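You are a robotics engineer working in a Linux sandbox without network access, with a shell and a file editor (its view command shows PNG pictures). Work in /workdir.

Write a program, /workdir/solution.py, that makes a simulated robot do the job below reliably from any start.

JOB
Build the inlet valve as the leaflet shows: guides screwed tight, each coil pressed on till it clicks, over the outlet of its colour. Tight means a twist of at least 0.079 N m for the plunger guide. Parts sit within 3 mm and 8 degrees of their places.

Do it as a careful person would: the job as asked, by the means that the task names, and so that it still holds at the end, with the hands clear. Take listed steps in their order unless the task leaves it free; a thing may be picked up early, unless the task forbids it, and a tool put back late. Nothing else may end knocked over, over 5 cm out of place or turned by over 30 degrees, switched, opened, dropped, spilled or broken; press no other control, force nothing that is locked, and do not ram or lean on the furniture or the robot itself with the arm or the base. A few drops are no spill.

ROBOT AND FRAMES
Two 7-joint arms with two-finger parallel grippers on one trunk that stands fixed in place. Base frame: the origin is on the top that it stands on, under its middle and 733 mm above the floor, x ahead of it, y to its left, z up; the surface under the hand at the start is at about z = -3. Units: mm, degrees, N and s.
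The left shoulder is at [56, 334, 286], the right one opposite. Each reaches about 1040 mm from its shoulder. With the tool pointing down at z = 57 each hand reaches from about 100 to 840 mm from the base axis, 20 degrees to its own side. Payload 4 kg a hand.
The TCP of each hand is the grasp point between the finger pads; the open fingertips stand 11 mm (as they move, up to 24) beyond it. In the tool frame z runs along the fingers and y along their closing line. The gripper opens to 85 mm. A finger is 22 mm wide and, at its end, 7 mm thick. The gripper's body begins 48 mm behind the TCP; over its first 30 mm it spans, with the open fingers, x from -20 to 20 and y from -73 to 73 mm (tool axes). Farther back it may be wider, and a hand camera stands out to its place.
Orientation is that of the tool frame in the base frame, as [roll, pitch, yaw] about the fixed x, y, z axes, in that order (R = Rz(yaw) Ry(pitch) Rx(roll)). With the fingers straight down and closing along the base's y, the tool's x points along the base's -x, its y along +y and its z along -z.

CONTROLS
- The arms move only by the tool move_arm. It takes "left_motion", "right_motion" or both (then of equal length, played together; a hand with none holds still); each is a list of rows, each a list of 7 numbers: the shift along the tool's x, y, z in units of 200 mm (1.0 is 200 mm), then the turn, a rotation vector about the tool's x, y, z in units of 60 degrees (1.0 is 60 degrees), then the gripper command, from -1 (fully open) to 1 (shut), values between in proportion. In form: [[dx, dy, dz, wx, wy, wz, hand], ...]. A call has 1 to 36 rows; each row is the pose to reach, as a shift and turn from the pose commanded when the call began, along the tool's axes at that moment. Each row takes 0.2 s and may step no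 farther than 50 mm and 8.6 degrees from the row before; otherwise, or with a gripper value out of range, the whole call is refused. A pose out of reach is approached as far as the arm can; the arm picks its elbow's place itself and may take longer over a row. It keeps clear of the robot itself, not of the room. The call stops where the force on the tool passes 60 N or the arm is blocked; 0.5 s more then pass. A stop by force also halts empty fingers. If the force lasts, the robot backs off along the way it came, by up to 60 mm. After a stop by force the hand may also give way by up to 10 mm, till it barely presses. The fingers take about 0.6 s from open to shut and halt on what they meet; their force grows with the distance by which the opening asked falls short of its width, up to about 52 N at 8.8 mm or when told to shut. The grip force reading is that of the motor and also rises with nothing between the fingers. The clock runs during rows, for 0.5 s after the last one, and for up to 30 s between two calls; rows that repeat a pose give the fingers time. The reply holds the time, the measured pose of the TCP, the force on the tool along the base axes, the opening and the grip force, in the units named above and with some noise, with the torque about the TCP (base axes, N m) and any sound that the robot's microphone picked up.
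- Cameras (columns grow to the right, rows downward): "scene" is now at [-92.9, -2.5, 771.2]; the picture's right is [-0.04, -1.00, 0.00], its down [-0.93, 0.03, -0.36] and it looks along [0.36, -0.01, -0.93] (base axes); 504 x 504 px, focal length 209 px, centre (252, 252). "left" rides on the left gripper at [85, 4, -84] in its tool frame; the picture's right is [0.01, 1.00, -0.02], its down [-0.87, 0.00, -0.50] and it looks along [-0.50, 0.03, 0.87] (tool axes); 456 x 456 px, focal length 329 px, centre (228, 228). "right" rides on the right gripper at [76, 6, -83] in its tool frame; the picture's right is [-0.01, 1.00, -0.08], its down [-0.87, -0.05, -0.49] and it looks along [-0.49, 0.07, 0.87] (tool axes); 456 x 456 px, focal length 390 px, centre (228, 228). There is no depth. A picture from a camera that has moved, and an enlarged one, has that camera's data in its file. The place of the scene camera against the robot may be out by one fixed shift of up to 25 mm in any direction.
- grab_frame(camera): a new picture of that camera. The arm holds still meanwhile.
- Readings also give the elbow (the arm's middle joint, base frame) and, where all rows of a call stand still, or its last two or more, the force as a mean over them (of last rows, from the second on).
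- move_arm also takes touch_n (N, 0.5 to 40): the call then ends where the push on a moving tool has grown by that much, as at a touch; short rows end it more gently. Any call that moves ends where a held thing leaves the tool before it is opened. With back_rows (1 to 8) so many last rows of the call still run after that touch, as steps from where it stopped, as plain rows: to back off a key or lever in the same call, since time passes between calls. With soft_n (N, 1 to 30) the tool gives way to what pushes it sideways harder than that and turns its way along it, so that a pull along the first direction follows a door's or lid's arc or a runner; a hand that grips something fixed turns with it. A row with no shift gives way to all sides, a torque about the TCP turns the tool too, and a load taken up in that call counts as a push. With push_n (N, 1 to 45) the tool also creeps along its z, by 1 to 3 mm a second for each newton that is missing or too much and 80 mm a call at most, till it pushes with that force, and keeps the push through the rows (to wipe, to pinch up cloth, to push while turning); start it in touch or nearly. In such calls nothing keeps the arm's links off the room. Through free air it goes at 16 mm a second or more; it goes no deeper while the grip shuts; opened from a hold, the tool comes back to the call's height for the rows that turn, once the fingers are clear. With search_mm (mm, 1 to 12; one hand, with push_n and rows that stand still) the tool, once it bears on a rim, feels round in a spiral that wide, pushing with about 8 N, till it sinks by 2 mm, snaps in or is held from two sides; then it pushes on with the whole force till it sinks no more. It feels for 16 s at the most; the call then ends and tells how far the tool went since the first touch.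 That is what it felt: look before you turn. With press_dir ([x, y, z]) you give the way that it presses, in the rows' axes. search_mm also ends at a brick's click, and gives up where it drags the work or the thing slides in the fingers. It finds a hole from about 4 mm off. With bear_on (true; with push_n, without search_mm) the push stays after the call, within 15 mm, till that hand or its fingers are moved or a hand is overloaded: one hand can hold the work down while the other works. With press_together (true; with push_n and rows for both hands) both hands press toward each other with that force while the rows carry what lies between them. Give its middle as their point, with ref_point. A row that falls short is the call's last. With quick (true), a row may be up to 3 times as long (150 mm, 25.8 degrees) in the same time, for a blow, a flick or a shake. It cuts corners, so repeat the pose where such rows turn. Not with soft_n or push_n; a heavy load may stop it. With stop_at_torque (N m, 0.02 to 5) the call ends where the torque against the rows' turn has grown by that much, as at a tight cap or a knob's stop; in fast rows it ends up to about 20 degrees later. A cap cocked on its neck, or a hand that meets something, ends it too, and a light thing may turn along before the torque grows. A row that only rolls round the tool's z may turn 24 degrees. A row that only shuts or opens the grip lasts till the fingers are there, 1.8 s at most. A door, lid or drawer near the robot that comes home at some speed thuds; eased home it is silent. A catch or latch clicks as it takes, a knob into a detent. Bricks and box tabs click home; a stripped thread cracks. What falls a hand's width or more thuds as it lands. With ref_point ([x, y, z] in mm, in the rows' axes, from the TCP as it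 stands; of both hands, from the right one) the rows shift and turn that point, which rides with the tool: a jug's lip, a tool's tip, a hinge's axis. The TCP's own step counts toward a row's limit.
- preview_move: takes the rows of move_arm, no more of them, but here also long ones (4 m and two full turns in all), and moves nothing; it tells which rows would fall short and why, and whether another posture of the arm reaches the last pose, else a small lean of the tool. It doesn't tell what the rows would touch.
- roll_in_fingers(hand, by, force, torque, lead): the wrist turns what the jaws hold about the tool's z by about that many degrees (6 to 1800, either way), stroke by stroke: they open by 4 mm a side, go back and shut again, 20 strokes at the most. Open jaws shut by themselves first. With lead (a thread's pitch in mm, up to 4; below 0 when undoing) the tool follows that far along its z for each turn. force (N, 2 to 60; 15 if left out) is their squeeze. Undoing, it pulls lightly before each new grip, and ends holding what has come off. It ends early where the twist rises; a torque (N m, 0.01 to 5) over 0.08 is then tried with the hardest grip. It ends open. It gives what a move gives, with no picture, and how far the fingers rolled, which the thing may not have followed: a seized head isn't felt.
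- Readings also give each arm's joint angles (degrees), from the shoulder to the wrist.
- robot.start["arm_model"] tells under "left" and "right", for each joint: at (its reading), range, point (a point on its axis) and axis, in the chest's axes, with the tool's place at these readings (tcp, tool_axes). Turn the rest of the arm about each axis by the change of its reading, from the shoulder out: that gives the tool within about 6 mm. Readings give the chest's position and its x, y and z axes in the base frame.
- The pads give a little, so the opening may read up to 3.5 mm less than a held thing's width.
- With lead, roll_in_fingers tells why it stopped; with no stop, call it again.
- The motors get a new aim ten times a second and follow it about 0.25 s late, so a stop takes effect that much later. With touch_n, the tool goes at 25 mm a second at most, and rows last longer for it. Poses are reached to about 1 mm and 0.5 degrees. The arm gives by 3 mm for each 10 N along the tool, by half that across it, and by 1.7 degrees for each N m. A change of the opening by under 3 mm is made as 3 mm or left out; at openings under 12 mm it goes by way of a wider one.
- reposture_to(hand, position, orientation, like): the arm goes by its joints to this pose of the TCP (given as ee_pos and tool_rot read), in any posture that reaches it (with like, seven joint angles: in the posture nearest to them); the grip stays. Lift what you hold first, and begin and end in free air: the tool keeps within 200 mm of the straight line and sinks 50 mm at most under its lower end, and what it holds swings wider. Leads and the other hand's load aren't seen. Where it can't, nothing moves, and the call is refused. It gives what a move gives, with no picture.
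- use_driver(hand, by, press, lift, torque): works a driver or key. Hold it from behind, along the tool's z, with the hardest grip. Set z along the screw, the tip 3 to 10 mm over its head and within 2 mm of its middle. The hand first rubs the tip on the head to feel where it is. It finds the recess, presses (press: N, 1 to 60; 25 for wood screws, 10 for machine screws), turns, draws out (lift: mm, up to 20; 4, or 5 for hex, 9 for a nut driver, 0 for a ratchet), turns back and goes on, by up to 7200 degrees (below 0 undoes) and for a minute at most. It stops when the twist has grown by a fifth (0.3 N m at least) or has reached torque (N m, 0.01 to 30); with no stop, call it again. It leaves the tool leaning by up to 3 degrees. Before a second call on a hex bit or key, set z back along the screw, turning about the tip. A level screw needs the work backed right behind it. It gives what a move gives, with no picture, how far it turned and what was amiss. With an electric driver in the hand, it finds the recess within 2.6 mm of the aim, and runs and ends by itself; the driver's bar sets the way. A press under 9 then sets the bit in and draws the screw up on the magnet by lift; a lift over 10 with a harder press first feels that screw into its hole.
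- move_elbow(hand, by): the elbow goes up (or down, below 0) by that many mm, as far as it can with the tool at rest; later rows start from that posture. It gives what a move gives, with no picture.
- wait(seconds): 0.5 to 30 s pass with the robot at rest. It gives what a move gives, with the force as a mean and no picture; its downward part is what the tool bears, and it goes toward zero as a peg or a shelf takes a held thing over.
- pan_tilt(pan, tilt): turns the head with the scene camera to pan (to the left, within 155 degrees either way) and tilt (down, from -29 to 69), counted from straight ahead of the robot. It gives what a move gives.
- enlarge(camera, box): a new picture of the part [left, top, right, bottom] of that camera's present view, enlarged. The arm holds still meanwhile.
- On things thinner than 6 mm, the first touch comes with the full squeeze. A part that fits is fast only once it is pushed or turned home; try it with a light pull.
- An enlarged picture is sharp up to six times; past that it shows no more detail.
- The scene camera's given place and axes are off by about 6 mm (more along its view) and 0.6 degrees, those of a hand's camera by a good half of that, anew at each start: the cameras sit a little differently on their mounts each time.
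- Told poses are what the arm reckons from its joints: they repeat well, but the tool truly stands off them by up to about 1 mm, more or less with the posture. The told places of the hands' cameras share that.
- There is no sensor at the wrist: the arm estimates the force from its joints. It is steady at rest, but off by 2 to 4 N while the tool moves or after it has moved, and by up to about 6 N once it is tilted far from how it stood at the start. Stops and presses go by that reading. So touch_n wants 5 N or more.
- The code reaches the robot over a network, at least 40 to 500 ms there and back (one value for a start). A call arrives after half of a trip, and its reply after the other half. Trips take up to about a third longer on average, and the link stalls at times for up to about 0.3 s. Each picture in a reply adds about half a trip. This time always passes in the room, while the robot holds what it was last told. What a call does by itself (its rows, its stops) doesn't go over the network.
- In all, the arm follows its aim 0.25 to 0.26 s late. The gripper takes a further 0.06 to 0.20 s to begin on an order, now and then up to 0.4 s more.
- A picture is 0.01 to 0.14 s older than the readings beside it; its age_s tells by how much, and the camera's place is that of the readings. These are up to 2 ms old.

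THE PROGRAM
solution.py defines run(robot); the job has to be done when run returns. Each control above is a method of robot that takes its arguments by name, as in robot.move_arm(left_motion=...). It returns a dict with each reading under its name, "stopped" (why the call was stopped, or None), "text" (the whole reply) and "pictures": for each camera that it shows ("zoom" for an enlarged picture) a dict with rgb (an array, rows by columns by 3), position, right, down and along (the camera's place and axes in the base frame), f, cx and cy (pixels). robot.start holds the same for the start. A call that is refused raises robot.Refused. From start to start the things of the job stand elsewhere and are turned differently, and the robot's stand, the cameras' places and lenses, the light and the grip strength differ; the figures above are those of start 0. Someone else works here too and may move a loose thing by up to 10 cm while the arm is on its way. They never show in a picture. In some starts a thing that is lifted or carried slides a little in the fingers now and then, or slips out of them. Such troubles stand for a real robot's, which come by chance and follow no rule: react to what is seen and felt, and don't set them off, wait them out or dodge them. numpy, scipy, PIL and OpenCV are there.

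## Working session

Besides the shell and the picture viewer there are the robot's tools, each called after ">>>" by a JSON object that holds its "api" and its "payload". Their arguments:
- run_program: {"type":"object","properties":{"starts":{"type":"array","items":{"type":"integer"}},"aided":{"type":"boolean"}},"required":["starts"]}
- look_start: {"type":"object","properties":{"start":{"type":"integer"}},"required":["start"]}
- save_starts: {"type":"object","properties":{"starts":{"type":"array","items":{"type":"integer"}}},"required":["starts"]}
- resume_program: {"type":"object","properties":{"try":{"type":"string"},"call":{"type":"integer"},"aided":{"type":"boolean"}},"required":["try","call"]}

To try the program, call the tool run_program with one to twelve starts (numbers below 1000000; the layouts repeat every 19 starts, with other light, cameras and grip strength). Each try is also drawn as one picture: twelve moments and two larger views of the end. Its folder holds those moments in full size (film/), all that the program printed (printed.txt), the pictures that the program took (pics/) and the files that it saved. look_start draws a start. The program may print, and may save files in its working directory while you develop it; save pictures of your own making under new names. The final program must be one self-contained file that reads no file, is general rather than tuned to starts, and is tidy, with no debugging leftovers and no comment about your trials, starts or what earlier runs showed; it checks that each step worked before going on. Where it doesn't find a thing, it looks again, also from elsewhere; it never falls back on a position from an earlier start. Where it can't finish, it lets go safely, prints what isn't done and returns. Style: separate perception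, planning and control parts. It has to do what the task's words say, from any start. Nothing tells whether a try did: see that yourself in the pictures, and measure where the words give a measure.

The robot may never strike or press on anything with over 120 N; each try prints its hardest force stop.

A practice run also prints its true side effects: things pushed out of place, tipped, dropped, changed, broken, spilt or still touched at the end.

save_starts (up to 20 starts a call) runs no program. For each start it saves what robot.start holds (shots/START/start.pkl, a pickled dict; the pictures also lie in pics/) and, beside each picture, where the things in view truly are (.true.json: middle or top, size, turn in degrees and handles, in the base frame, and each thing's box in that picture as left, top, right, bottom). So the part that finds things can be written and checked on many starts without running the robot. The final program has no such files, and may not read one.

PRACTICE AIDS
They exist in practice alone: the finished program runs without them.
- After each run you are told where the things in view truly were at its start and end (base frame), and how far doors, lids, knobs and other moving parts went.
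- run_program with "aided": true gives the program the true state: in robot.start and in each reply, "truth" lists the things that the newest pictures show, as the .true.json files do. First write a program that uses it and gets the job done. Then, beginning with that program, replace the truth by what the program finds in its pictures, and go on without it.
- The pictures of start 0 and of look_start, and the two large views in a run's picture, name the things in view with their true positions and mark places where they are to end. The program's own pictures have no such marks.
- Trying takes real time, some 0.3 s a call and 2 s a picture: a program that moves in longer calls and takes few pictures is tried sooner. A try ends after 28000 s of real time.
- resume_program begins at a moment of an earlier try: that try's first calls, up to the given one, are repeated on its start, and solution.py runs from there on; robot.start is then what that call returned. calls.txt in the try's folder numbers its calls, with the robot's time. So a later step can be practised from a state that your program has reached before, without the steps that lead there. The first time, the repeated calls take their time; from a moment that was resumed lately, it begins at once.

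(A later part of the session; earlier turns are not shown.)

```bash
cd /workdir && cat src/e_ctrl.py dev/debug.py
```

```text
# ======================================================================== control


class Setback(Exception):
    """Something went wrong that may be tried again."""


class Refusal(Setback):
    """The robot declined a call, and nothing moved."""


class Missing(Setback):
    """A part was not found anywhere."""


class Link:
    """The line to the robot, with its latest readings and the number of clicks that it has heard."""

    def __init__(self, robot):
        self.robot, self.readings, self.clicks = robot, dict(robot.start), 0

    def call(self, control, **arguments):
        try:
            reply = getattr(self.robot, control)(**arguments)
        except self.robot.Refused as refusal:
            raise Refusal(f"{control} was refused: {refusal}") from None
        self.readings.update(reply)
        self.clicks += any(word in str(reply.get("heard")) for word in ("snap", "click"))
        return reply

    def picture(self, camera, box=None):
        if box is None:
            return self.call("grab_frame", camera=camera)["pictures"][camera]
        return self.call("enlarge", camera=camera, box=[int(edge) for edge in box])["pictures"]["zoom"]

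    def table_picture(self):
        """The scene camera's view of the table, put together from enlarged tiles."""
        whole = View.of(self.picture("scene"))
        corners = whole.project([(x, y, 0.0) for x in (-170, 720) for y in (-540, 540)])
        low, high, side = corners.min(axis=0), corners.max(axis=0), round(whole.size[0] * whole.f / 1100.0)
        counts = np.minimum(np.ceil((high - low) / side - 0.2).astype(int), whole.size // side)
        left, top = np.clip(np.rint((low + high - counts * side) / 2), 0, whole.size - counts * side)
        tiles = [[self.picture("scene", np.array([left, top] * 2) + side * np.array([i, j, i + 1, j + 1]))
                  for i in range(counts[0])] for j in range(counts[1])]
        return dict(tiles[0][0], rgb=np.vstack([np.hstack([tile["rgb"] for tile in row]) for row in tiles]))


@dataclass
class Held:
    """A part between the fingers: its pose in the tool frame and its width there."""
    part: Part
    grip: Pose
    width: float


class Arm:
    """One arm with its hand and its camera."""

    def __init__(self, link, side):
        self.link, self.side, self.chain = link, side, Kinematics(link.readings, side)
        self.bias, self.camera_error = np.zeros(3), ORIGIN
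        self.asked, self.held = WIDE_OPEN, None
        self.way_out, self.lost_at = None, None
        self.parking = self.chain.hanging(105.0 * np.sign(self.chain.base[1]), 290.0, 400.0)

    def _reading(self, name):
        return np.array(self.link.readings[f"{self.side}_{name}"], float)

    @property
    def tool(self):
        return Pose(self._reading("ee_pos") + self.bias,
                    Rotation.from_euler("xyz", self._reading("tool_rot"), degrees=True).as_matrix())

    @property
    def joints(self):
        return self._reading("joint angles")

    @property
    def opening(self):
        return float(self._reading("opening"))

    @property
    def load(self):
        """The pose of the held part."""
        return self.tool @ self.held.grip

    @property
    def is_parked(self):
        return np.abs(self.joints - self.parking)[:4].max() < 15.0

    def bulk(self, q=None):
        tool = self.tool if q is None else self.chain.tool(q)
        return [(self.chain.bulk(self.joints if q is None else q), ORIGIN), (hand_model(round(self.opening)), tool)]

    def is_holding(self):
        return self.held is not None and self.opening > self.asked + 0.35 * self.held.part.kind.squeeze

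    def _row(self, pose):
        tool = self.tool
        return [*(tool.to_local(pose.p) / 200.0).tolist(), *(to_rotvec(tool.R.T @ pose.R) / 60.0).tolist(),
                1.0 - 2.0 * self.asked / WIDE_OPEN]

    def _play(self, poses, **options):
        return self._act("move_arm", **{f"{self.side}_motion": [self._row(pose) for pose in poses]}, **options)

    def _act(self, control, **arguments):
        """Carries out a move, makes sure that the load is still there, and tells why the move stopped early."""
        stopped = self.link.call(control, **arguments)["stopped"]
        if self.held and not self.is_holding():
            name, self.lost_at, self.held = self.held.part.kind.name, self.load.p, None
            raise Setback(f"the {name} slipped out of the fingers")
        return stopped

    def _line(self, goal, step):
        start = self.tool
        count = np.ceil(max(norm(goal.p - start.p) / step, start.turn_to(goal) / 8.0))
        return [start.toward(goal, share) for share in np.linspace(0, 1, int(np.clip(count, 1, 36)) + 1)[1:]]

    def move(self, goal, step=45.0):
        """Moves the tool in a straight line through free air."""
        stopped = self._play(self._line(goal, step))
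        if stopped or norm(self.tool.p - goal.p) > 8.0:
            raise Setback(f"the {self.side} hand fell short: {stopped or 'out of reach'}")

    def feel(self, goal, force=5.0, step=1.0):
        """Moves the tool slowly toward a pose, and tells whether it touched something on the way."""
        return self._play(self._line(goal, step), touch_n=force) is not None

    def press(self, force, **options):
        """Presses straight down."""
        self._play([self.tool] * 5, push_n=force, press_dir=(self.tool.R.T @ -Z).tolist(), **options)

    def lean_on(self, depth):
        """Aims so far below what the hand touches, slowly: the arm's own give then makes the force."""
        self._play(self._line(self.tool.shifted(-depth * Z), 0.6))

    def set_opening(self, opening):
        self.asked = float(np.clip(opening, 0.0, WIDE_OPEN))
        self._play([self.tool])

    def open_wide(self):
        if self.asked < WIDE_OPEN and not self.held:
            self.set_opening(WIDE_OPEN)

    def take(self, part, width):
        """Shuts the fingers on a part."""
        self.set_opening(width - part.kind.squeeze)
        self.held = Held(part, self.tool.inverse() @ part.pose, width)
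        if not self.is_holding() or self.opening > width + 3.0:
            self.let_go()
            raise Setback(f"the grip on the {part.kind.name} failed")

    def let_go(self):
        self.held = None
        self.set_opening(self.opening + 8.0)

    def reaches(self, *poses):
        return "every row is in reach" in self.link.call(
            "preview_move", **{f"{self.side}_motion": [self._row(pose) for pose in poses]})

    def reposture(self, q, halvings=2):
        """Goes to a posture by the joints, in shorter legs where the robot finds no way for the whole."""
        tool = self.chain.tool(q)
        try:
            stopped = self._act("reposture_to", hand=self.side, position=tool.p.tolist(), like=q.tolist(),
                                orientation=Rotation.from_matrix(tool.R).as_euler("xyz", degrees=True).tolist())
        except Refusal:
            if not halvings:
                raise
            for leg in ((self.joints + q) / 2, q):
                self.reposture(leg, halvings - 1)
        else:
            if stopped:
                raise Setback(f"the {self.side} arm was stopped: {stopped}")

    def withdraw(self, step=25.0):
        """Backs out to where it waited before it came close to something."""
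        if self.way_out and norm(self.way_out.p - self.tool.p) > 3.0:
            self.move(Pose(self.way_out.p, self.tool.R), step)
        self.way_out = None

    def screw(self, by, torque):
        """Turns what stands between the fingers along its thread, and tells whether the twist rose to the torque."""
        reply = self.link.call("roll_in_fingers", hand=self.side, by=by, force=30, torque=torque,
                               lead=THREAD_LEAD if by > 0 else -THREAD_LEAD)
        self.asked = self.opening
        return "rose to the torque" in str(reply["stopped"])

    def look(self, cover=(), point=None, around=30.0):
        """The camera's whole view and, where a point is given, an enlarged one of its surroundings."""
        views = [self._view(self.link.picture(self.side), cover)]
        if point is not None:
            whole = views[0]
            half = min(around * whole.pixels_per_mm(point), whole.size[0] / 2)
            centre = np.clip(whole.project(point), half, whole.size - half)
            corner = np.floor(centre - half)
            views.append(self._view(self.link.picture(self.side, [*corner, *(corner + np.floor(2 * half))]), cover))
        return views

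    def _view(self, picture, cover):
        view = View.of(picture)
        view.told = view.told.shifted(self.bias)
        view.camera = view.told @ self.camera_error
        view.cover = [(hand_model(round(self.opening), False), self.tool), *cover]
        return view


class Driver:
    """Brings the arms to the poses that the planner chose."""

    def __init__(self, planner):
        self.planner = planner

    def go(self, plan):
        """Takes the plan's arm to its waiting pose; the other arm makes way unless it holds a part."""
        arm, option, other = plan.arm, plan.option, self.planner.other(plan.arm)
        if not other.held:
            self.park(other)
        arm.way_out = None
        try:
            if not (self.planner.can_go_straight(plan) and arm.reaches(option.waiting, option.tool)):
                self._swing(arm, self.planner.raised(arm, plan.joints))
                if not arm.reaches(option.waiting, option.tool):
                    raise Setback(f"the {arm.side} hand cannot reach its goal")
            arm.move(option.waiting)
        except Setback:
            self.planner.failed.append(plan)
            raise
        arm.way_out = option.waiting

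    def park(self, arm):
        if not arm.is_parked:
            self._swing(arm, np.append(arm.parking[:6], np.clip(arm.joints[6], -120.0, 120.0)))

    def _swing(self, arm, goal):
        arm.way_out = None
        rise = arm.chain.tool(self.planner.raised(arm, arm.joints)).p - arm.chain.tool(arm.joints).p
        if rise[2] > 5.0:
            arm.move(arm.tool.shifted(rise))
        route = self.planner.route(arm, goal)
        if route is None:
            raise Setback(f"there is no free way for the {arm.side} arm")
        for q in route:
            arm.reposture(q)


def tuck_away(arm):
    """Parks an arm before the scene is known: high up, and swinging close to its base."""
    if arm.tool.p[2] < 380.0:
        arm.move(arm.tool.shifted((390.0 - arm.tool.p[2]) * Z))
    for heading in (0.0, 45.0, 90.0):
        arm.reposture(arm.chain.hanging(heading * np.sign(arm.chain.base[1]), 210.0, 400.0))
    arm.reposture(arm.parking)
import pickle,time,traceback,sys
np.set_printoptions(suppress=True,precision=2,linewidth=200)
_D=dict(n=0,link=None,t0=time.time(),calls=0)
_LOG=open('log.txt','w',buffering=1)
def log(*a):
    print('[%d %.0fs/%.0f]'%(_D['calls'],_D['link'].readings['time_s'] if _D['link'] else 0,time.time()-_D['t0']),*a,file=_LOG)
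def _draw(view,items,k=1,sp=3):
    im=cv2.resize((255*(np.clip(view.rgb,0,255)/255)**.8).astype(np.uint8),None,fx=k,fy=k,interpolation=cv2.INTER_CUBIC if k>1 else cv2.INTER_AREA)[...,::-1].copy()
    for m,pose in items:
        _,px,_=view.outline(m,pose,max(0.8,sp/k/view.pixels_per_mm(pose.p)))
        for u,v in (px+.5)*k-.5: cv2.circle(im,(int(round(u*8)),int(round(v*8))),5,(0,255,0),-1,cv2.LINE_AA,3)
    return im
def _pk(v):
    return dict(rgb=cv2.imencode('.jpg',v.rgb.astype(np.uint8),[1,97,cv2.IMWRITE_JPEG_SAMPLING_FACTOR,cv2.IMWRITE_JPEG_SAMPLING_FACTOR_444])[1].ravel(),cam=(v.camera.p,v.camera.R),told=(v.told.p,v.told.R),f=v.f,centre=v.centre,
                cover=[(_name(m),p.p,p.R) for m,p in v.cover])
def _name(m):
    for k in KINDS:
        if m is k.model: return k.name
    for n in ('VALVE','BOARD','RACK','MAST','LEAFLET_BULK','MANIFOLD'):
        if m is globals()[n]: return n
    if len(m.shapes) in (9,13) and isinstance(m.shapes[0],Box) and m.shapes[0].low[0]==-11: return ('hand',round(2*m.shapes[0].low[1]),len(m.shapes)==13)
    return 'manifold' if m.shapes[0] is MANIFOLD.shapes[0] else 'other'
def _save(tag,views,items,**data):
    _D['n']+=1; name='d%03d_%s'%(_D['n'],tag)
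    cv2.imwrite(name+'.jpg',np.hstack([_draw(v,items) for v in views]))
    pickle.dump(dict(views=[_pk(v) for v in views],items=[(_name(m),p.p,p.R) for m,p in items],**data),open(name+'.pkl','wb')); return name
def _wrap(owner,name,after):
    f=globals()[name] if owner is None else getattr(owner,name)
    def g(*a,**k):
        r=f(*a,**k); after(r,*a,**k); return r
    if owner is None: globals()[name]=g
    else: setattr(owner,name,g)
def _diff(a,b,R=np.eye(3)): return 'd',R.T@(a.p-b.p),'rot',R.T@to_rotvec(a.R@b.R.T)
_call=Link.call
def _call2(self,control,**k):
    _D['link']=self; _D['calls']+=1
    if _D['calls']>1300: raise TimeoutError
    try: r=_call(self,control,**k)
    except Setback as e: log('REFUSED',e); raise
    side=k.get('hand') or ('left' if 'left_motion' in k else 'right')
    if control=='preview_move':
        if 'every row is in reach' not in r: log('preview',r['text'][:300].replace('\n',' | '))
    elif control not in('grab_frame','enlarge'):
        ex={a:b for a,b in r.items() if not a.startswith(('left_','right_','chest','head ','head,','stopped','stops so')) and 'allow a turn' not in a and a not in('text','pictures','time_s','truth','arm_model')}
        st=r['stopped']; st='touch' if st and 'changed by as much' in st else st
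        if st or ex or 'push_n' in k or _D.get('verbose'): log(' ',control,side[0],{a:b for a,b in k.items() if a in('push_n','search_mm')} or '',r.get(side+'_ee_pos'),'F',r.get(side+'_wrist_force'),'o',r.get(side+'_opening'),st or '',ex or '',list(r.get('pictures') or ''))
    return r
Link.call=_call2
_wrap(None,'find_near',lambda r,view,model,pose,reach:log('near %.2f'%r[1],*_diff(r[0],pose),_save('near',[view],[(model,r[0])])))
_wrap(Surveyor,'_touch_seat',lambda r,self,arm,valve:(log('touch level',r-SEAT_RIM,'was',valve.p[2]),pickle.dump(r,open('touch_%s.pkl'%arm.side,'wb'))))
_wrap(Surveyor,'_calibrate_hand',lambda r,self,arm:log('CAL',arm.side,arm.camera_error.p,to_rotvec(arm.camera_error.R),'valve',self.scene.valve.p,self.scene.valve.yaw,'bias',arm.bias))
_wrap(Surveyor,'calibrate',lambda r,self:log('colours',r,'scene error',self.scene_error.p,to_rotvec(self.scene_error.R),'rack',self.scene.rack.p,'leaflet',self.scene.leaflet.p))
def _pp(p): return '%s%s%s(%d,%d)%.2f'%(p.kind.name[0],p.colour[0] if p.kind is COIL else '','/%d'%p.tilt if p.tilt else '',*p.middle[:2],p.score)
def _parts(r,self):
    _D['n']+=1; name='d%03d_find'%_D['n']; im=_draw(self.flat,[(p.kind.model,p.pose) for p in r]); im[~self.known]//=2; im[self.odd,2]=255; cv2.imwrite(name+'.jpg',im)
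    s=self.scene; pickle.dump(dict(views=[_pk(self.view)],fix=[(a.p,a.R) for a in (s.valve,s.leaflet,s.rack)],fitted=[(k.kind.name,k.place) for k in s.fitted]),open(name+'.pkl','wb'))
    log('found',' '.join(_pp(p) for p in r),name)
_wrap(PartFinder,'parts',_parts)
_wrap(None,'refine_resting',lambda r,views,part:log('rest %s %.2f'%(part.kind.name,r[1]),*_diff(r[0],part.pose),_save('rest',views,[(part.kind.model,r[0])],guess=(part.pose.p,part.pose.R),tilt=part.tilt)))
_wrap(None,'refine_held',lambda r,views,kind,pose,tool:log('held %s %.2f'%(kind.name,r[1]),*_diff(r[0],pose,tool.R),_save('held',views,[(kind.model,r[0])],guess=(pose.p,pose.R),tool=(tool.p,tool.R))))
_wrap(Builder,'_look_at_valve',lambda r,self,arm:log('valve',*_diff(r,self.scene.valve,arm.tool.R)))
_wrap(None,'refine_seated',lambda r,views,kind,home:log('seat %s %.2f'%(kind.name,r[1]),*_diff(r[0],home),_save('seat',views,[(kind.model,r[0])],guess=(home.p,home.R))))
_lg=Arm.let_go
def _lg2(self):
    if self.held and 'B' in _D: log('let go at',_D['B'].scene.valve.to_local(self.load.p))
    _lg(self)
Arm.let_go=_lg2
_wrap(Arm,'take',lambda r,self,part,width:log('took',self.side,part.kind.name,'o',self.opening,'gf',self._reading('grip_force'),'grip',self.held.grip.p-fingertip(width)*Z))
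_go=Driver.go
def _go2(self,plan):
    o=plan.option; log('go',plan.arm.side,o.tool.p.round(),'tilt %.0f yaw %.0f'%(angle_between(o.tool.axis,-Z),wrap(o.tool.yaw+180)),'cost %.1f/%.1f'%(o.cost,plan.cost),'open',o.opening,'q',plan.joints.round().astype(int)); _go(self,plan)
    d=np.abs(plan.arm.joints-plan.joints).max()
    if d>45: log('   posture differs',plan.arm.joints.round().astype(int))
Driver.go=_go2
_wrap(Planner,'route',lambda r,self,arm,goal:log('   route',arm.side,None if r is None else len(r)))
_do=Builder._do
def _do2(self,step):
    _D['B']=self; log('=====',step.name); return _do(self,step)
Builder._do=_do2
def print(*a,file=None):
    import builtins
    if file is None: log('!!!!!',*a)
    builtins.print(*a,file=file)
_run=run
def run(robot):
    try: _run(robot)
    except TimeoutError: print('dev limit')
    finally: log('END',traceback.format_exc() if sys.exc_info()[0] else ''); print('real %.0f s'%(time.time()-_D['t0']))
```

```bash
cd /workdir && cat src/f_job.py; cat dev/env.py dev/show.py
```

```text
# ======================================================================== the job


@dataclass(eq=False)
class Step:
    """One part to be fitted, and its place in the valve's frame."""
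    kind: Kind
    colour: str
    place: np.ndarray
    name: str


def leaflet_steps(colours):
    """The steps in the leaflet's order, given the colour of each seat's outlet."""
    return [Step(kind, colour if kind is COIL else "plain", seat, f"{kind.name} over the {colour} outlet")
            for kind in (DIAPHRAGM, PLUNGER, GUIDE, COIL) for seat, colour in zip(SEATS, colours)
            ] + [Step(SIEVE, "orange", INLET, "sieve in the inlet")]


class Surveyor:
    """Moves the cameras about to learn where things are."""
    GRID = np.indices((19, 25, 1)).reshape(3, -1).T * 45.0 + (-135.0, -540.0, 0.0)

    def __init__(self, link, arms):
        self.link, self.arms = link, arms
        self.scene_view, self.scene_error = None, ORIGIN
        self.scene = self._find_fixtures()
        self.planner = Planner(self.scene, arms)
        self.driver = Driver(self.planner)

    def _robot(self):
        return [thing for arm in self.arms for thing in arm.bulk()]

    def _find_fixtures(self):
        for head in (None, (0.0, 65.0), (25.0, 60.0), (-25.0, 60.0)):
            if head:
                self.link.call("pan_tilt", pan=head[0], tilt=head[1])
            view = self.scene_view = View.of(self.link.table_picture())
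            view.cover = self._robot() + [(MAST, ORIGIN)]
            valve, _ = find_fixture(view, VALVE, Pose.flat(300, 0, -4, 0), 500.0, range(0, 360, 4))
            valve, share = fit_pose(view, VALVE, valve, (20, 20, 30), (1, 1, 5), **COARSE)
            if share > 0.5:
                rise = (-4.0 - valve.p[2]) * Z
                view.camera, valve = view.camera.shifted(rise), Pose.flat(*(valve.p + rise), valve.yaw)
                view.cover.append((VALVE, valve))
                leaflet, share = find_fixture(view, LEAFLET, valve.nudged((220, 0, 0), (0, 0, 0)), 220.0,
                                              range(-20, 21, 2), LEAFLET_LEAN)
                if share > 0.3:
                    return Scene(valve, leaflet)
        raise Setback("the valve and its leaflet were not found")

    def calibrate(self):
        """Learns the errors of all cameras on the valve. Returns the colours of its outlets."""
        scene, view, guess = self.scene, self.scene_view, self.scene.valve
        views = [view for arm in self.arms for view in self._calibrate_hand(arm)]
        seen, _ = fit_pose(view, VALVE, guess, (10, 10, 10), (0.1, 0.1, 2), **COARSE)
        correction = scene.valve @ seen.inverse()
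        self.scene_error = view.told.inverse() @ correction @ view.camera
        view.camera = view.told @ self.scene_error
        view.cover = self._robot_when(view) + [(VALVE, scene.valve), (MAST, ORIGIN)]
        scene.leaflet, _ = fit_pose(view, LEAFLET, correction @ scene.leaflet, (10, 10, 0), (0, 0, 3), **COARSE)
        view.cover.append((LEAFLET_BULK, scene.leaflet))
        scene.rack, _ = find_fixture(view, RACK, scene.valve, 450.0, range(0, 180, 4))
        self._survey(view)
        return outlet_colours(views, scene.valve)

    def _robot_when(self, view):
        return [thing for arm in self.arms for thing in arm.bulk(arm.parking)]

    def _calibrate_hand(self, arm):
        scene, sightings, valve, level = self.scene, [], self.scene.valve, None
        for height, asides in ((270.0, [0.0]), (190.0, [70.0, -70.0, 0.0]), (105.0, [0.0, 35.0, -35.0])):
            if height < 150.0:
                level = self._touch_seat(arm, valve) - SEAT_RIM
                arm.camera_error, valve = hand_eye(sightings, valve, level)
            yaws = list(range(0, 360, 120 if sightings else 30))
            for aside in asides:
                options = [Option(valve @ Pose(height * Z, turn(Z, yaw) @ DOWN) @ Pose(aside * Y)) for yaw in yaws]
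                plan = self.planner.best(options, [arm])
                if plan is None:
                    continue
                yaws.pop(options.index(plan.option))
                self.driver.go(plan)
                view, = arm.look()
                seen, share = find_near(view, VALVE, valve, 15.0 if sightings else 60.0)
                if share > 0.45:
                    level = level if sightings else seen.p[2]
                    sightings.append((view, seen))
                    arm.camera_error, valve = hand_eye(sightings, valve, level)
            if len(sightings) < len(asides):
                raise Setback(f"the {arm.side} camera did not find the valve")
        if arm is self.arms[0]:
            scene.valve = valve
        arm.bias = scene.valve.p - valve.p
        arm.move(arm.tool.shifted(60.0 * Z))
        for view, _ in sightings:
            view.camera = view.told.shifted(arm.bias) @ arm.camera_error
        return [view for view, _ in sightings]

    def _touch_seat(self, arm, valve):
        """The height of the middle seat's rim, felt with the fingertips."""
        arm.set_opening(14.0)
        rim = Pose(valve.p + (SEAT_RIM + fingertip(14.0)) * Z, arm.tool.R)
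        arm.move(rim.shifted(24.0 * Z))
        if not arm.feel(rim.shifted(-24.0 * Z), step=1.4):
            raise Setback("the valve was not felt where it was seen")
        height = arm.tool.p[2] - fingertip(14.0)
        arm.move(arm.tool.shifted(35.0 * Z))
        arm.set_opening(WIDE_OPEN)
        return height

    def survey(self):
        """Looks over the whole table with the arms out of the way."""
        for arm in self.arms:
            self.driver.park(arm)
        view = View.of(self.link.table_picture())
        view.camera = view.told @ self.scene_error
        self._survey(view)

    def _survey(self, view):
        scene = self.scene
        view.cover = self._robot_when(view) + scene.tall_things()
        finder = PartFinder(view, scene, WORK_LOW, WORK_HIGH, 1.2)
        grid = self.GRID + scene.table * Z
        grid = grid[np.all([model.distance(at.to_local(grid + 5.0 * Z)) > 3.0 for model, at in scene.things()], axis=0)]
        scene.hints, scene.unseen = [scene.rack.p], grid
        scene.bare = grid[finder.shows(grid, 35.0, bare=True) & (norm(grid - scene.valve.p) < 350.0)]
        scene.take_in(finder)

    def inspect(self, arm, point):
        """Updates the scene around a point from where the hand is. Returns the views."""
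        views = arm.look(self.scene.tall_things() + self._robot_seen_by(arm), point, 36.0)
        self.scene.take_in(PartFinder(views[0], self.scene, point[:2] - 130.0, point[:2] + 130.0, 1.5))
        for view in views:
            view.cover += [(BOARD, self.scene.valve), (RACK, self.scene.rack)]
        return views

    def _robot_seen_by(self, arm):
        return self.planner.other(arm).bulk() + [(arm.chain.pedestal, ORIGIN)]

    def approach(self, point, distance, unlike=()):
        """Brings an empty hand's camera to where it sees a point. Returns that arm, or None where none can."""
        blocking = self.scene.tall_things() + [(arm.chain.pedestal, ORIGIN) for arm in self.arms]
        plan = self.planner.best(viewpoints(point, distance, blocking, unlike), self.arms, least=10.0)
        if plan is None:
            return None
        self.driver.go(plan)
        plan.arm.open_wide()
        return plan.arm

    def search(self, step):
        """Looks for a step's part: over the whole table, then with a hand's camera wherever it may be hidden."""
        scene = self.scene
        if not scene.wanted(step):
            self.survey()
        spots = list(scene.hints)
        while not scene.wanted(step):
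            if not spots and not len(scene.unseen):
                raise Missing(f"no {step.kind.name} was found")
            if not spots:
                nearest = norm(scene.unseen - scene.valve.p).argmin()
                spots, scene.unseen = [scene.unseen[nearest]], np.delete(scene.unseen, nearest, axis=0)
            spot = spots.pop(0)
            with suppress(Setback):
                if arm := self.approach(spot, 280.0):
                    self.inspect(arm, spot)

    def examine(self, step, arm=None):
        """Looks at a step's place, first with the given arm, and notes what it finds there.

        Returns the height of the part's foot where it sits straight in its place, or else None.
        """
        scene, kind, views = self.scene, step.kind, []
        scene.note_fitted(step, None)
        home = scene.valve @ Pose(step.place + kind.home * Z)
        pose, share = home, 0.0
        while share < 0.5 and len(views) < 3:
            arm = arm if arm and not views else self.approach(home.advanced(kind.length).p, 190.0, views)
            if arm is None:
                break
            middle = home.to_world(kind.shell.middle)
            views.append(arm.look([(scene.manifold, scene.valve)], middle, kind.model.radius + 14.0)[-1])
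            pose, share = refine_seated(views, kind, home)
        scene.loose = [part for part in scene.loose if norm(part.middle - pose.to_world(kind.shell.middle)) > 12.0]
        if share < 0.42:
            return None
        height = scene.valve.to_local(pose.p)[2]
        askew = pose.turn_to(home) if kind.terminals else angle_between(pose.axis, Z)
        if height > kind.stop + 2.0 or askew > 7.0:
            scene.loose.append(Part(kind, step.colour, pose, 0.0, 2.0))
            return None
        scene.note_fitted(step, height)
        return height


class Builder:
    """Fetches the parts and fits them."""
    TRIES = 12

    def __init__(self, surveyor, steps):
        self.surveyor, self.link, self.arms = surveyor, surveyor.link, surveyor.arms
        self.scene, self.planner, self.driver = surveyor.scene, surveyor.planner, surveyor.driver
        self.steps, self.done, self.fast = steps, set(), set()

    def build(self):
        """Works through the steps in their order. Returns those that could not be done."""
        setbacks = Counter()
        while (left := [step for step in self.steps if step not in self.done]) and setbacks[left[0]] < self.TRIES:
            try:
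                if not self._clear_up(left[0]):
                    self._do(left[0])
            except Setback as setback:
                print(f"{left[0].name}: {setback}")
                setbacks[left[0]] += self.TRIES // 2 if isinstance(setback, Missing) else 1
        with suppress(Setback):
            self._empty_hands()
        for arm in 2 * self.arms:
            with suppress(Setback):
                self.driver.park(arm)
        return left

    def _do(self, step):
        arm = None
        if step not in self.scene.fitted:
            arm = self._fetch(step)
            self._insert(arm, step)
        if step.kind in (GUIDE, COIL) and step not in self.fast:
            arm = self._tighten(step, arm) if step.kind is GUIDE else self._press_on(step)
        self._empty_hands()
        height = self.surveyor.examine(step, arm)
        if height is None or height > step.kind.home + 2.0:
            self.fast.discard(step)
            raise Setback("the part does not sit as it should")
        self.done.add(step)

    def _empty_hands(self):
        """Gets both hands into free air, with nothing in them."""
        for arm in sorted(self.arms, key=lambda arm: arm.held is not None):
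            arm.withdraw()
            if arm.held:
                self._put_down(arm)

    def _clear_up(self, step):
        """Deals with what a setback has left behind. Tells whether a part had fallen."""
        self._empty_hands()
        falls = [arm.lost_at for arm in self.arms if arm.lost_at is not None]
        if not falls:
            return False
        self.scene.mistaken.clear()
        self.surveyor.survey()
        uppermost = {tuple(other.place): other for other in self.steps if other in self.done}
        for other in [*uppermost.values(), step]:
            near = norm((self.scene.valve.to_world(other.place) - falls[0])[:2]) < 60.0
            if near and other not in self.fast and self.surveyor.examine(other) is None:
                self.done.discard(other)
        for arm in self.arms:
            arm.lost_at = None
        return True

    # ---- fetching

    def _fetch(self, step):
        """Returns an arm that holds the step's part by its top."""
        for _ in range(3):
            arm = self._pick(step)
            if arm.held.part.tilt and abs(arm.held.grip.axis[1]) < 0.5:
                arm = self._hand_over(arm)
            if self._plan_insertion(arm, step):
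                return arm
            self._put_down(arm)
        raise Setback("no grip on the part lets the hand reach the valve")

    def _pick(self, step):
        plan, part = None, None
        for _ in range(8):
            if part is None:
                self.surveyor.search(step)
                part, plan = self._choose(step)
            if plan:
                self.driver.go(plan)
                plan.arm.open_wide()
            arm = plan.arm if plan else self.surveyor.approach(part.middle, 230.0)
            part = self._look_closely(arm, step, part) if arm else part
            plan = part and self.planner.best(grasps(part), self.arms, but=part)
            if plan is None:
                self.scene.dismiss(part)
                part = None
            elif plan.arm is arm and arm.tool.turn_to(plan.option.tool) < 50.0 and norm(
                    arm.tool.p - plan.option.waiting.p) < 45.0:
                self._grip(plan, part)
                self.scene.loose.remove(part)
                arm.move(arm.tool.shifted(12.0 * Z), 5.0)
                arm.withdraw()
                return arm
        raise Setback(f"no {step.kind.name} could be gripped")

    def _choose(self, step):
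        """The wanted part that is surest, and a plan to take it if there is one."""
        parts = sorted(self.scene.wanted(step), key=lambda part: -part.score)
        plans = ((part, self.planner.best(grasps(part), self.arms, but=part)) for part in parts)
        return next((pair for pair in plans if pair[1]), (parts[0], None))

    def _look_closely(self, arm, step, expected):
        """The wanted part that lies nearest to where one was expected, with its exact pose; None if there is none."""
        views = self.surveyor.inspect(arm, expected.middle)
        part = min(self.scene.wanted(step), key=lambda p: norm(p.middle - expected.middle), default=None)
        if part is None or norm(part.middle - expected.middle) > 150.0:
            return None
        part.pose, share = refine_resting(views, part)
        if share < 0.5:
            self.scene.dismiss(part)
            return None
        return part

    def _grip(self, plan, part):
        arm, option = plan.arm, plan.option
        self.driver.go(plan)
        arm.set_opening(option.opening)
        arm.move(option.tool.advanced(-35.0))
        if arm.feel(option.tool.advanced(-5.0), 8.0, 3.0) or (
                arm.feel(option.tool, 8.0) and norm(arm.tool.p - option.tool.p) > 2.0):
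            self.planner.failed.append(plan)
            raise Setback(f"the fingers met something beside the {part.kind.name}")
        arm.take(part, option.closed)

    def _look_at_load(self, arm, cover=()):
        """Measures how the part lies in the fingers. Returns the views."""
        kind = arm.held.part.kind
        views = arm.look(cover, arm.load.to_world(kind.shell.middle), kind.model.radius + 10.0)
        pose, share = refine_held(views, kind, arm.load, arm.tool)
        if share > 0.4:
            arm.held.grip = arm.tool.inverse() @ pose
        return views

    def _hand_over(self, giver):
        """Passes a part that was not standing upright to the other hand, which takes it by its top."""
        taker, kind = self.planner.other(giver), giver.held.part.kind

        def taking(pose, q=None):
            return self.planner.best(end_grasps(kind, pose, leans=(0,)), [taker], beside=giver.bulk(q))

        def needed(plan):
            if plan is None:
                raise Setback("the hands cannot meet")
            return plan

        shown = self.planner.plans(presentations(giver.held, np.sign(taker.chain.base[1])), [giver], least=20.0)
        showing = needed(next((plan for plan in islice(shown, 30)
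                               if taking(plan.option.tool @ giver.held.grip, self.planner.arrival(plan))), None))
        self.driver.go(showing)
        giver.move(showing.option.tool)
        own_view = self._look_at_load(giver)[-1]
        self.driver.go(needed(taking(giver.load)))
        taker.open_wide()
        part = replace(giver.held.part, pose=giver.load, tilt=0.0)
        views = [own_view, taker.look(giver.bulk(), part.middle, 36.0)[-1]]
        part.pose, _ = fit_pose(views, kind.model, part.pose, (2, 2, 2), (2, 2, 2), reaches=(3, 2, 1.2, 0.7, 0.5))
        self._grip(needed(taking(part.pose)), part)
        giver.let_go()
        giver.withdraw()
        self.driver.park(giver)
        return taker

    def _put_down(self, arm):
        """Sets the held part down on a bare spot, on the face that it rested on."""
        part = arm.held.part
        rest = part.kind.resting(0, 0, 0, 0) if part.tilt == 0 else Pose(ORIGIN.p, part.pose.R)
        rest = rest.shifted(-(rest.to_world(part.kind.model.corners)[:, 2].min()) * Z)
        room = self.planner.gaps(self.scene.bare[:, None] + 10.0 * Z, 0.0, self.scene.things())
        spots = sorted(self.scene.bare[room >= self.planner.FAR], key=lambda spot: norm(spot - (340.0, 0.0, 0.0)))
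        targets = [Pose.flat(*spot, yaw) @ rest for spot in spots[:12] for yaw in range(0, 360, 30)]
        plan = self.planner.best(placings(arm.held, targets, STAND_OFF), [arm])
        if plan is None:
            raise Setback("there is no spot to put the part down")
        self.driver.go(plan)
        arm.move(plan.option.tool.shifted(14.0 * Z))
        arm.feel(plan.option.tool.shifted(-4.0 * Z), step=0.7)
        self.scene.loose.append(replace(part, pose=plan.option.tool @ arm.held.grip, score=2.0))
        arm.let_go()
        arm.withdraw()

    # ---- fitting

    def _plan_insertion(self, arm, step):
        if angle_between(arm.held.grip.axis, -Z) > 20.0:
            return None
        spins = (0,) if step.kind.terminals else range(0, 360, 15)
        targets = [self.scene.valve @ Pose(step.place + step.kind.home * Z, turn(Z, spin)) for spin in spins]
        return self.planner.best(placings(arm.held, targets, step.kind.entry - step.kind.home + 55.0), [arm])

    def _insert(self, arm, step):
        """Lowers the held part into its place and lets go of it."""
        kind, valve, clicks = step.kind, self.scene.valve, self.link.clicks
        self.driver.go(self._plan_insertion(arm, step))

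        def tool_for(height):
            spin = valve.yaw if kind.terminals else arm.load.yaw
            return Pose.flat(*valve.to_world(step.place + height * Z), spin) @ arm.held.grip.inverse()

        def is_down():
            return valve.to_local(arm.load.p)[2] < kind.stop + 1.5

        for _ in range(3):
            arm.move(tool_for(kind.entry + 14.0), 25.0)
            valve = self._look_at_valve(arm)
            if angle_between(arm.held.grip.axis, -Z) > 25.0:
                raise Setback(f"the {kind.name} has turned in the fingers")
            for rise in (5.0, 2.0):
                arm.feel(tool_for(kind.entry + rise), step=2.0)
            arm.feel(tool_for(kind.stop - 2.0))
            if not is_down():
                arm.press(8.0, search_mm=3.0)
            self._look_at_load(arm, [(self.scene.manifold, valve)])
            if is_down():
                break
        else:
            raise Setback("the part does not go into its place")
        for force in (25.0, 45.0) if kind is COIL else ():
            arm.press(force)
            if self.link.clicks > clicks:
                self.fast.add(step)
                break
        arm.let_go()
        self.scene.note_fitted(step, kind.stop)

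    def _look_at_valve(self, arm):
        """The valve's pose as the hand sees it, along with how the part lies in the fingers."""
        view = self._look_at_load(arm)[0]
        view.cover.append((arm.held.part.kind.model, arm.load))
        valve, share = fit_pose(view, self.scene.assembly, self.scene.valve, (1.0, 1.0, 0.01), (0.01, 0.01, 0.01),
                                spacing=1.2)
        return valve if share > 0.4 else self.scene.valve

    def _come_over(self, step, tips, spins, opening):
        """Brings an empty hand over a fitted part, to lower its fingertips to a height. Returns the plan."""
        self._empty_hands()
        at = step.place + (tips + fingertip(opening)) * Z
        options = [Option(self.scene.valve @ Pose(at, turn(Z, spin) @ DOWN), 0.0, 70.0 * Z, opening, opening)
                   for spin in spins]
        plan = self.planner.best(options, self.arms)
        if plan is None:
            raise Setback(f"no hand can reach the {step.kind.name}")
        self.driver.go(plan)
        plan.arm.set_opening(opening)
        return plan

    def _tighten(self, step, arm):
        """Screws a guide down until the twist is well over what counts as tight. Returns the arm that did it."""
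        tips = GUIDE.stop + GUIDE.hold
        arm = arm or self._come_over(step, tips, range(0, 360, 30), GUIDE.width + 8.0).arm
        around = self.scene.valve.to_world(step.place + (tips + fingertip(GUIDE.width)) * Z)
        arm.feel(Pose(around, swing(arm.tool.axis, -Z) @ arm.tool.R), 8.0, 3.0)
        if not any(arm.screw(1080, 2.0 * TIGHT) for _ in range(2)):
            self._loosen(step)
            raise Setback("the guide does not take its thread")
        self.fast.add(step)
        return arm

    def _press_on(self, step):
        """Presses on a coil's top with the fingertips until it clicks. Returns the arm that did it."""
        clicks = self.link.clicks
        plan = self._come_over(step, COIL.stop + COIL.length + 4.0, (0, 180), GUIDE.width + 3.0)
        plan.arm.move(plan.option.tool, 15.0)
        plan.arm.feel(plan.option.tool.shifted(-8.0 * Z))
        plan.arm.lean_on(17.0)
        if self.link.clicks == clicks:
            self._loosen(step)
            raise Setback("the coil did not click")
        self.fast.add(step)
        return plan.arm

    def _loosen(self, step):
        """Counts a part that sits in the valve as a loose one, to be taken out and fitted anew."""
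        self.scene.note_fitted(step, None)
        pose = self.scene.valve @ Pose(step.place + step.kind.stop * Z)
        self.scene.loose.append(Part(step.kind, step.colour, pose, 0.0, 2.0))


def run(robot):
    link = Link(robot)
    arms = [Arm(link, side) for side in SIDES]
    try:
        for arm in arms:
            tuck_away(arm)
        surveyor = Surveyor(link, arms)
        steps = leaflet_steps(surveyor.calibrate())
    except Setback as setback:
        print(f"Not done: the whole valve ({setback}).")
        return
    left = Builder(surveyor, steps).build()
    print("Not done: " + ", ".join(step.name for step in left) + "." if left else "The valve is built.")
import os
for _f in ('a_head','b_shapes','b2_kit','c_core','c2_find','d_kin','d2_plan','e_ctrl','f_job'):
    _p=f'/workdir/src/{_f}.py'
    if os.path.exists(_p): exec(compile(open(_p).read(),_p,'exec'))
import pickle,time,glob,sys,json
np.set_printoptions(suppress=True,precision=2,linewidth=200)
def draw(view,items,k=1,gamma=0.8,sp=3):
    im=cv2.resize((255*(np.clip(view.rgb,0,255)/255)**gamma).astype(np.uint8),None,fx=k,fy=k,interpolation=cv2.INTER_CUBIC if k>1 else cv2.INTER_AREA)[...,::-1].copy()
    for m,pose in items:
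        _,px,_=view.outline(m,pose,max(0.8,sp/k/view.pixels_per_mm(pose.p)))
        for u,v in (px+.5)*k-.5:
            if abs(u)<5000 and abs(v)<5000: cv2.circle(im,(int(round(u*8)),int(round(v*8))),5,(0,255,0),-1,cv2.LINE_AA,3)
    return im
def sheet(ims,cols,out='/workdir/dev/m.png'):
    h=max(i.shape[0] for i in ims); w=max(i.shape[1] for i in ims)
    ims=[cv2.copyMakeBorder(i,0,h-i.shape[0],0,w-i.shape[1],0) for i in ims]
    while len(ims)%cols: ims.append(ims[0]*0)
    cv2.imwrite(out,np.vstack([np.hstack(ims[i:i+cols]) for i in range(0,len(ims),cols)]))
def label(im,t,at=(4,16)): cv2.putText(im,str(t),at,0,.55,(0,255,255),1); return im
def mosaic(n):
    m=pickle.load(open(f'/workdir/data/m{n}.pkl','rb')); v=View.of(m); v.m=m
    v.table=float(np.mean([t['foot_top_z'][0] for t in m['truth'] if 'coil' in t['name']])); return v
def fake_start(m): return {'arm_model':m['arm_model'],'chest position':[-0.1,-0.1,285.9],'chest axes':np.eye(3).tolist()}
def robot_cover(m):
    out=[(MAST,ORIGIN)]
    for s,y in zip(SIDES,(1,-1)):
        K=Kinematics(fake_start(m),s); sws=np.array([0,15,-15,30,-30,45,-45]*2); n=len(sws)
        q,ok=K.solve(np.tile([80,y*660,380.],(n,1)),np.tile(turn(Z,-90*y)@DOWN,(n,1,1)),sws)
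        out.append((K.bulk(q[ok][0]),ORIGIN))
    return out
def tmid(t):
    c=np.array(t['centre'],float)
    if 'coil' in t['name']: c[:2]-=3*turn(Z,t['yaw']+90)[:2,0]
    return c
def tkind(t): return ([k for k in KINDS if t["name"].endswith(k.name)]+[None])[0]
def named(n):
    if isinstance(n,tuple): return hand_model(n[1],n[2])
    for k in KINDS:
        if k.name==n: return k.model
    return globals().get(n) or (MANIFOLD if n=='manifold' else None)
def load(f):
    d=pickle.load(open(f if f.endswith('pkl') else f+'.pkl','rb')); vs=[]
    for v in d['views']:
        rgb=v['rgb'] if np.ndim(v['rgb'])==3 else cv2.imdecode(v['rgb'],1)
        w=View(rgb,Pose(*v['cam']),v['f'],v['centre'],[(named(n),Pose(p,R)) for n,p,R in v['cover'] if named(n)]); w.told=Pose(*v['told']); vs.append(w)
    d['views']=vs
    if 'items' in d: d['items']=[(named(n),Pose(p,R)) for n,p,R in d['items']]
    for k in ('guess','tool'):
        if k in d: d[k]=Pose(*d[k])
    return d
"""show.py run cols k [-n] nums...: last view of each dump with (or -n without) overlay"""
exec(open('/workdir/dev/env.py').read())
run,cols,k=sys.argv[1],int(sys.argv[2]),float(sys.argv[3]); ims=[]; ov=True; allv=False
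for a in sys.argv[4:]:
    if a=='-n': ov=False; continue
    if a=='-o': ov=True; continue
    if a=='-a': allv=not allv; continue
    if '_' in a: run=a; continue
    f=glob.glob(f'/workdir/runs/{run}/d{int(a):03d}_*.pkl')[0]; d=load(f)
    for v in (d['views'] if allv else d['views'][-1:]):
        kk=k*456/v.size[0]
        ims.append(label(draw(v,d.get('items',[]) if ov else [],kk,gamma=0.6,sp=6),os.path.basename(f)[:-4]))
sheet(ims,cols)
```

```bash
cd /workdir && cat dev/t_parts.py; ls data runs | tr '\n' ' '; cat dev/t_fix.py
```

```text
exec(open('/workdir/dev/env.py').read())
def setup(n):
    """corrected scene view and fixtures, with the camera's shift taken from the truth"""
    f=f'/workdir/data/w{n}.pkl'; v=mosaic(n); v.cover=robot_cover(v.m)
    if not os.path.exists(f):
        V,_=find_fixture(v,VALVE,Pose.flat(300,0,-4,0),500,range(-60,60,4)); V,s=fit_pose([v],VALVE,V,(20,20,30),(1,1,5),**COARSE)
        v.camera=v.camera.shifted([0,0,v.table-V.p[2]]); V=Pose.flat(*V.p[:2],v.table,V.yaw)
        v.cover+=[(VALVE,V)]; Lf,sl=find_fixture(v,LEAFLET,V.nudged((220,0,0),(0,0,0)),220,range(-20,21,2),LEAFLET_LEAN)
        v.cover+=[(LEAFLET_BULK,Lf)]; K,sk=find_fixture(v,RACK,V,450,range(0,180,4))
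        S=Scene(V,Lf); S.rack=K; v.cover=robot_cover(v.m)+S.tall_things()
        P=PartFinder(v,S,WORK_LOW,WORK_HIGH,1.0).parts()
        d=[tmid(t)-p.middle for t in v.m['truth'] for p in P if t['name'].endswith(p.kind.name) and p.score>.75 and p.kind in (COIL,DIAPHRAGM) and norm(tmid(t)-p.middle)<45]
        d=np.median(d,axis=0)*[1,1,0]; v.camera=v.camera.shifted(d); V,K,Lf=[a.shifted(d) for a in (V,K,Lf)]; print('   shift',v.camera.p-v.told.p,'shares %.2f %.2f %.2f'%(s,sl,sk),V.to_local(Lf.p)[:2].round(),round(Lf.yaw-V.yaw),V.to_local(K.p)[:2].round())
        pickle.dump([(a.p,a.R) for a in (v.camera,V,K,Lf)],open(f,'wb'))
    v.camera,V,K,Lf=[Pose(*a) for a in pickle.load(open(f,'rb'))]
    S=Scene(V,Lf); S.rack=K; v.cover=robot_cover(v.m)+S.tall_things()
    return v,S
if __name__=='__main__':
  for n in map(int,sys.argv[1:]):
    v,S=setup(n); t=time.time()
    F=PartFinder(v,S,WORK_LOW,WORK_HIGH,1.2); P=F.parts(); t=time.time()-t
    used=set(); out=[]
    for x in filter(tkind,v.m['truth']):
        c=[p for p in P if norm((p.middle-tmid(x))[:2])<9 and p.kind is tkind(x)]
        if not c: out.append('MISS_%s%s'%(tkind(x).name[0],'' if 'plunger' in x['name'] else x['centre'])); continue
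        p=c[0]; used.add(p); bad=abs(p.tilt-x['tilt'])>10 or (p.kind is COIL and (p.colour not in x['name'] or abs(wrap(p.pose.yaw-x['yaw']-90))>15)) or (p.kind is GUIDE and abs(wrap(np.degrees(np.arctan2(p.pose.axis[1],p.pose.axis[0]))-x['yaw']))>15)
        if bad or p.score<.8: out.append('%s%.2f%s'%(p.kind.name[0],p.score,'!BAD tilt %d %s yaw %d/%d'%(p.tilt,p.colour,p.pose.yaw,x['yaw']) if bad else ''))
    print(n,'%.1fs'%t,' '.join(sorted(out)),'| extra',[(p.kind.name[0],p.tilt,*map(int,p.middle[:2]),round(p.score,2)) for p in P if p not in used and p.score>.6],sum(p not in used for p in P),flush=True)
    pickle.dump([(p.kind.name,p.colour,p.pose.p,p.pose.R,p.tilt,p.score) for p in used],open(f'/workdir/data/p{n}.pkl','wb'))
    im=draw(F.flat,[(p.kind.model,p.pose) for p in P]); im[~F.known]//=2; im[F.odd,2]=255; cv2.imwrite(f'/workdir/dev/f{n}.jpg',im)
data: fix.pkl m100.pkl m101.pkl m102.pkl m103.pkl m104.pkl m105.pkl m106.pkl m107.pkl m108.pkl m109.pkl m110.pkl m111.pkl m112.pkl m113.pkl m95.pkl m96.pkl m97.pkl m98.pkl m99.pkl p100.pkl p101.pkl p102.pkl p103.pkl p104.pkl p105.pkl p106.pkl p107.pkl p108.pkl p109.pkl p110.pkl p111.pkl p112.pkl p113.pkl p95.pkl p96.pkl p97.pkl p98.pkl p99.pkl w100.pkl w101.pkl w102.pkl w103.pkl w104.pkl w105.pkl w106.pkl w107.pkl w108.pkl w109.pkl w110.pkl w111.pkl w112.pkl w113.pkl w95.pkl w96.pkl w97.pkl w98.pkl w99.pkl  runs: 002_start1 003_start11 004_start11 005_start0 007_start0 008_start0 009_start0 010_start0 011_start0 012_start0 013_start0 014_start0 015_start0 016_start0 017_start0 018_start0 019_start0 020_start95 020_start96 020_start97 020_start98 021_start100 021_start101 021_start102 021_start103 021_start104 021_start105 021_start106 021_start107 021_start108 021_start109 021_start110 021_start99 022_start111 022_start112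 022_start113 023_start0 024_start0 025_start0 025_start1 025_start2 025_start3 026_start0 exec(open('/workdir/dev/env.py').read())
res={}
for n in range(95,114):
    v=mosaic(n); t=time.time()
    V,sv=find_fixture(v,VALVE,-5,range(0,360,4)); t1=time.time()
    Lf,sl=find_fixture(v,LEAFLET,-5,np.arange(-70,71,2),LEAFLET_LEAN,[(VALVE,V)]); t2=time.time()
    K,sk=find_fixture(v,RACK,-5,range(0,180,4),taken=[(VALVE,V),(LEAFLET,Lf)])
    pl=np.array([x['centre'] for x in v.m['truth'] if 'plunger'==x['name'][-7:]])
    print(n,'V',V.p[:2],round(V.yaw,1),round(sv,2),'L',Lf.p[:2],round(Lf.yaw),round(sl,2),'K',K.p[:2],round(K.yaw),round(sk,2),np.round(K.to_local(pl)[:,:2]).tolist(),'t %.1f %.1f %.1f'%(t1-t,t2-t1,time.time()-t2))
    res[n]=[(a.p,a.R) for a in (V,K,Lf)]
pickle.dump(res,open('/workdir/data/fix.pkl','wb'))
```

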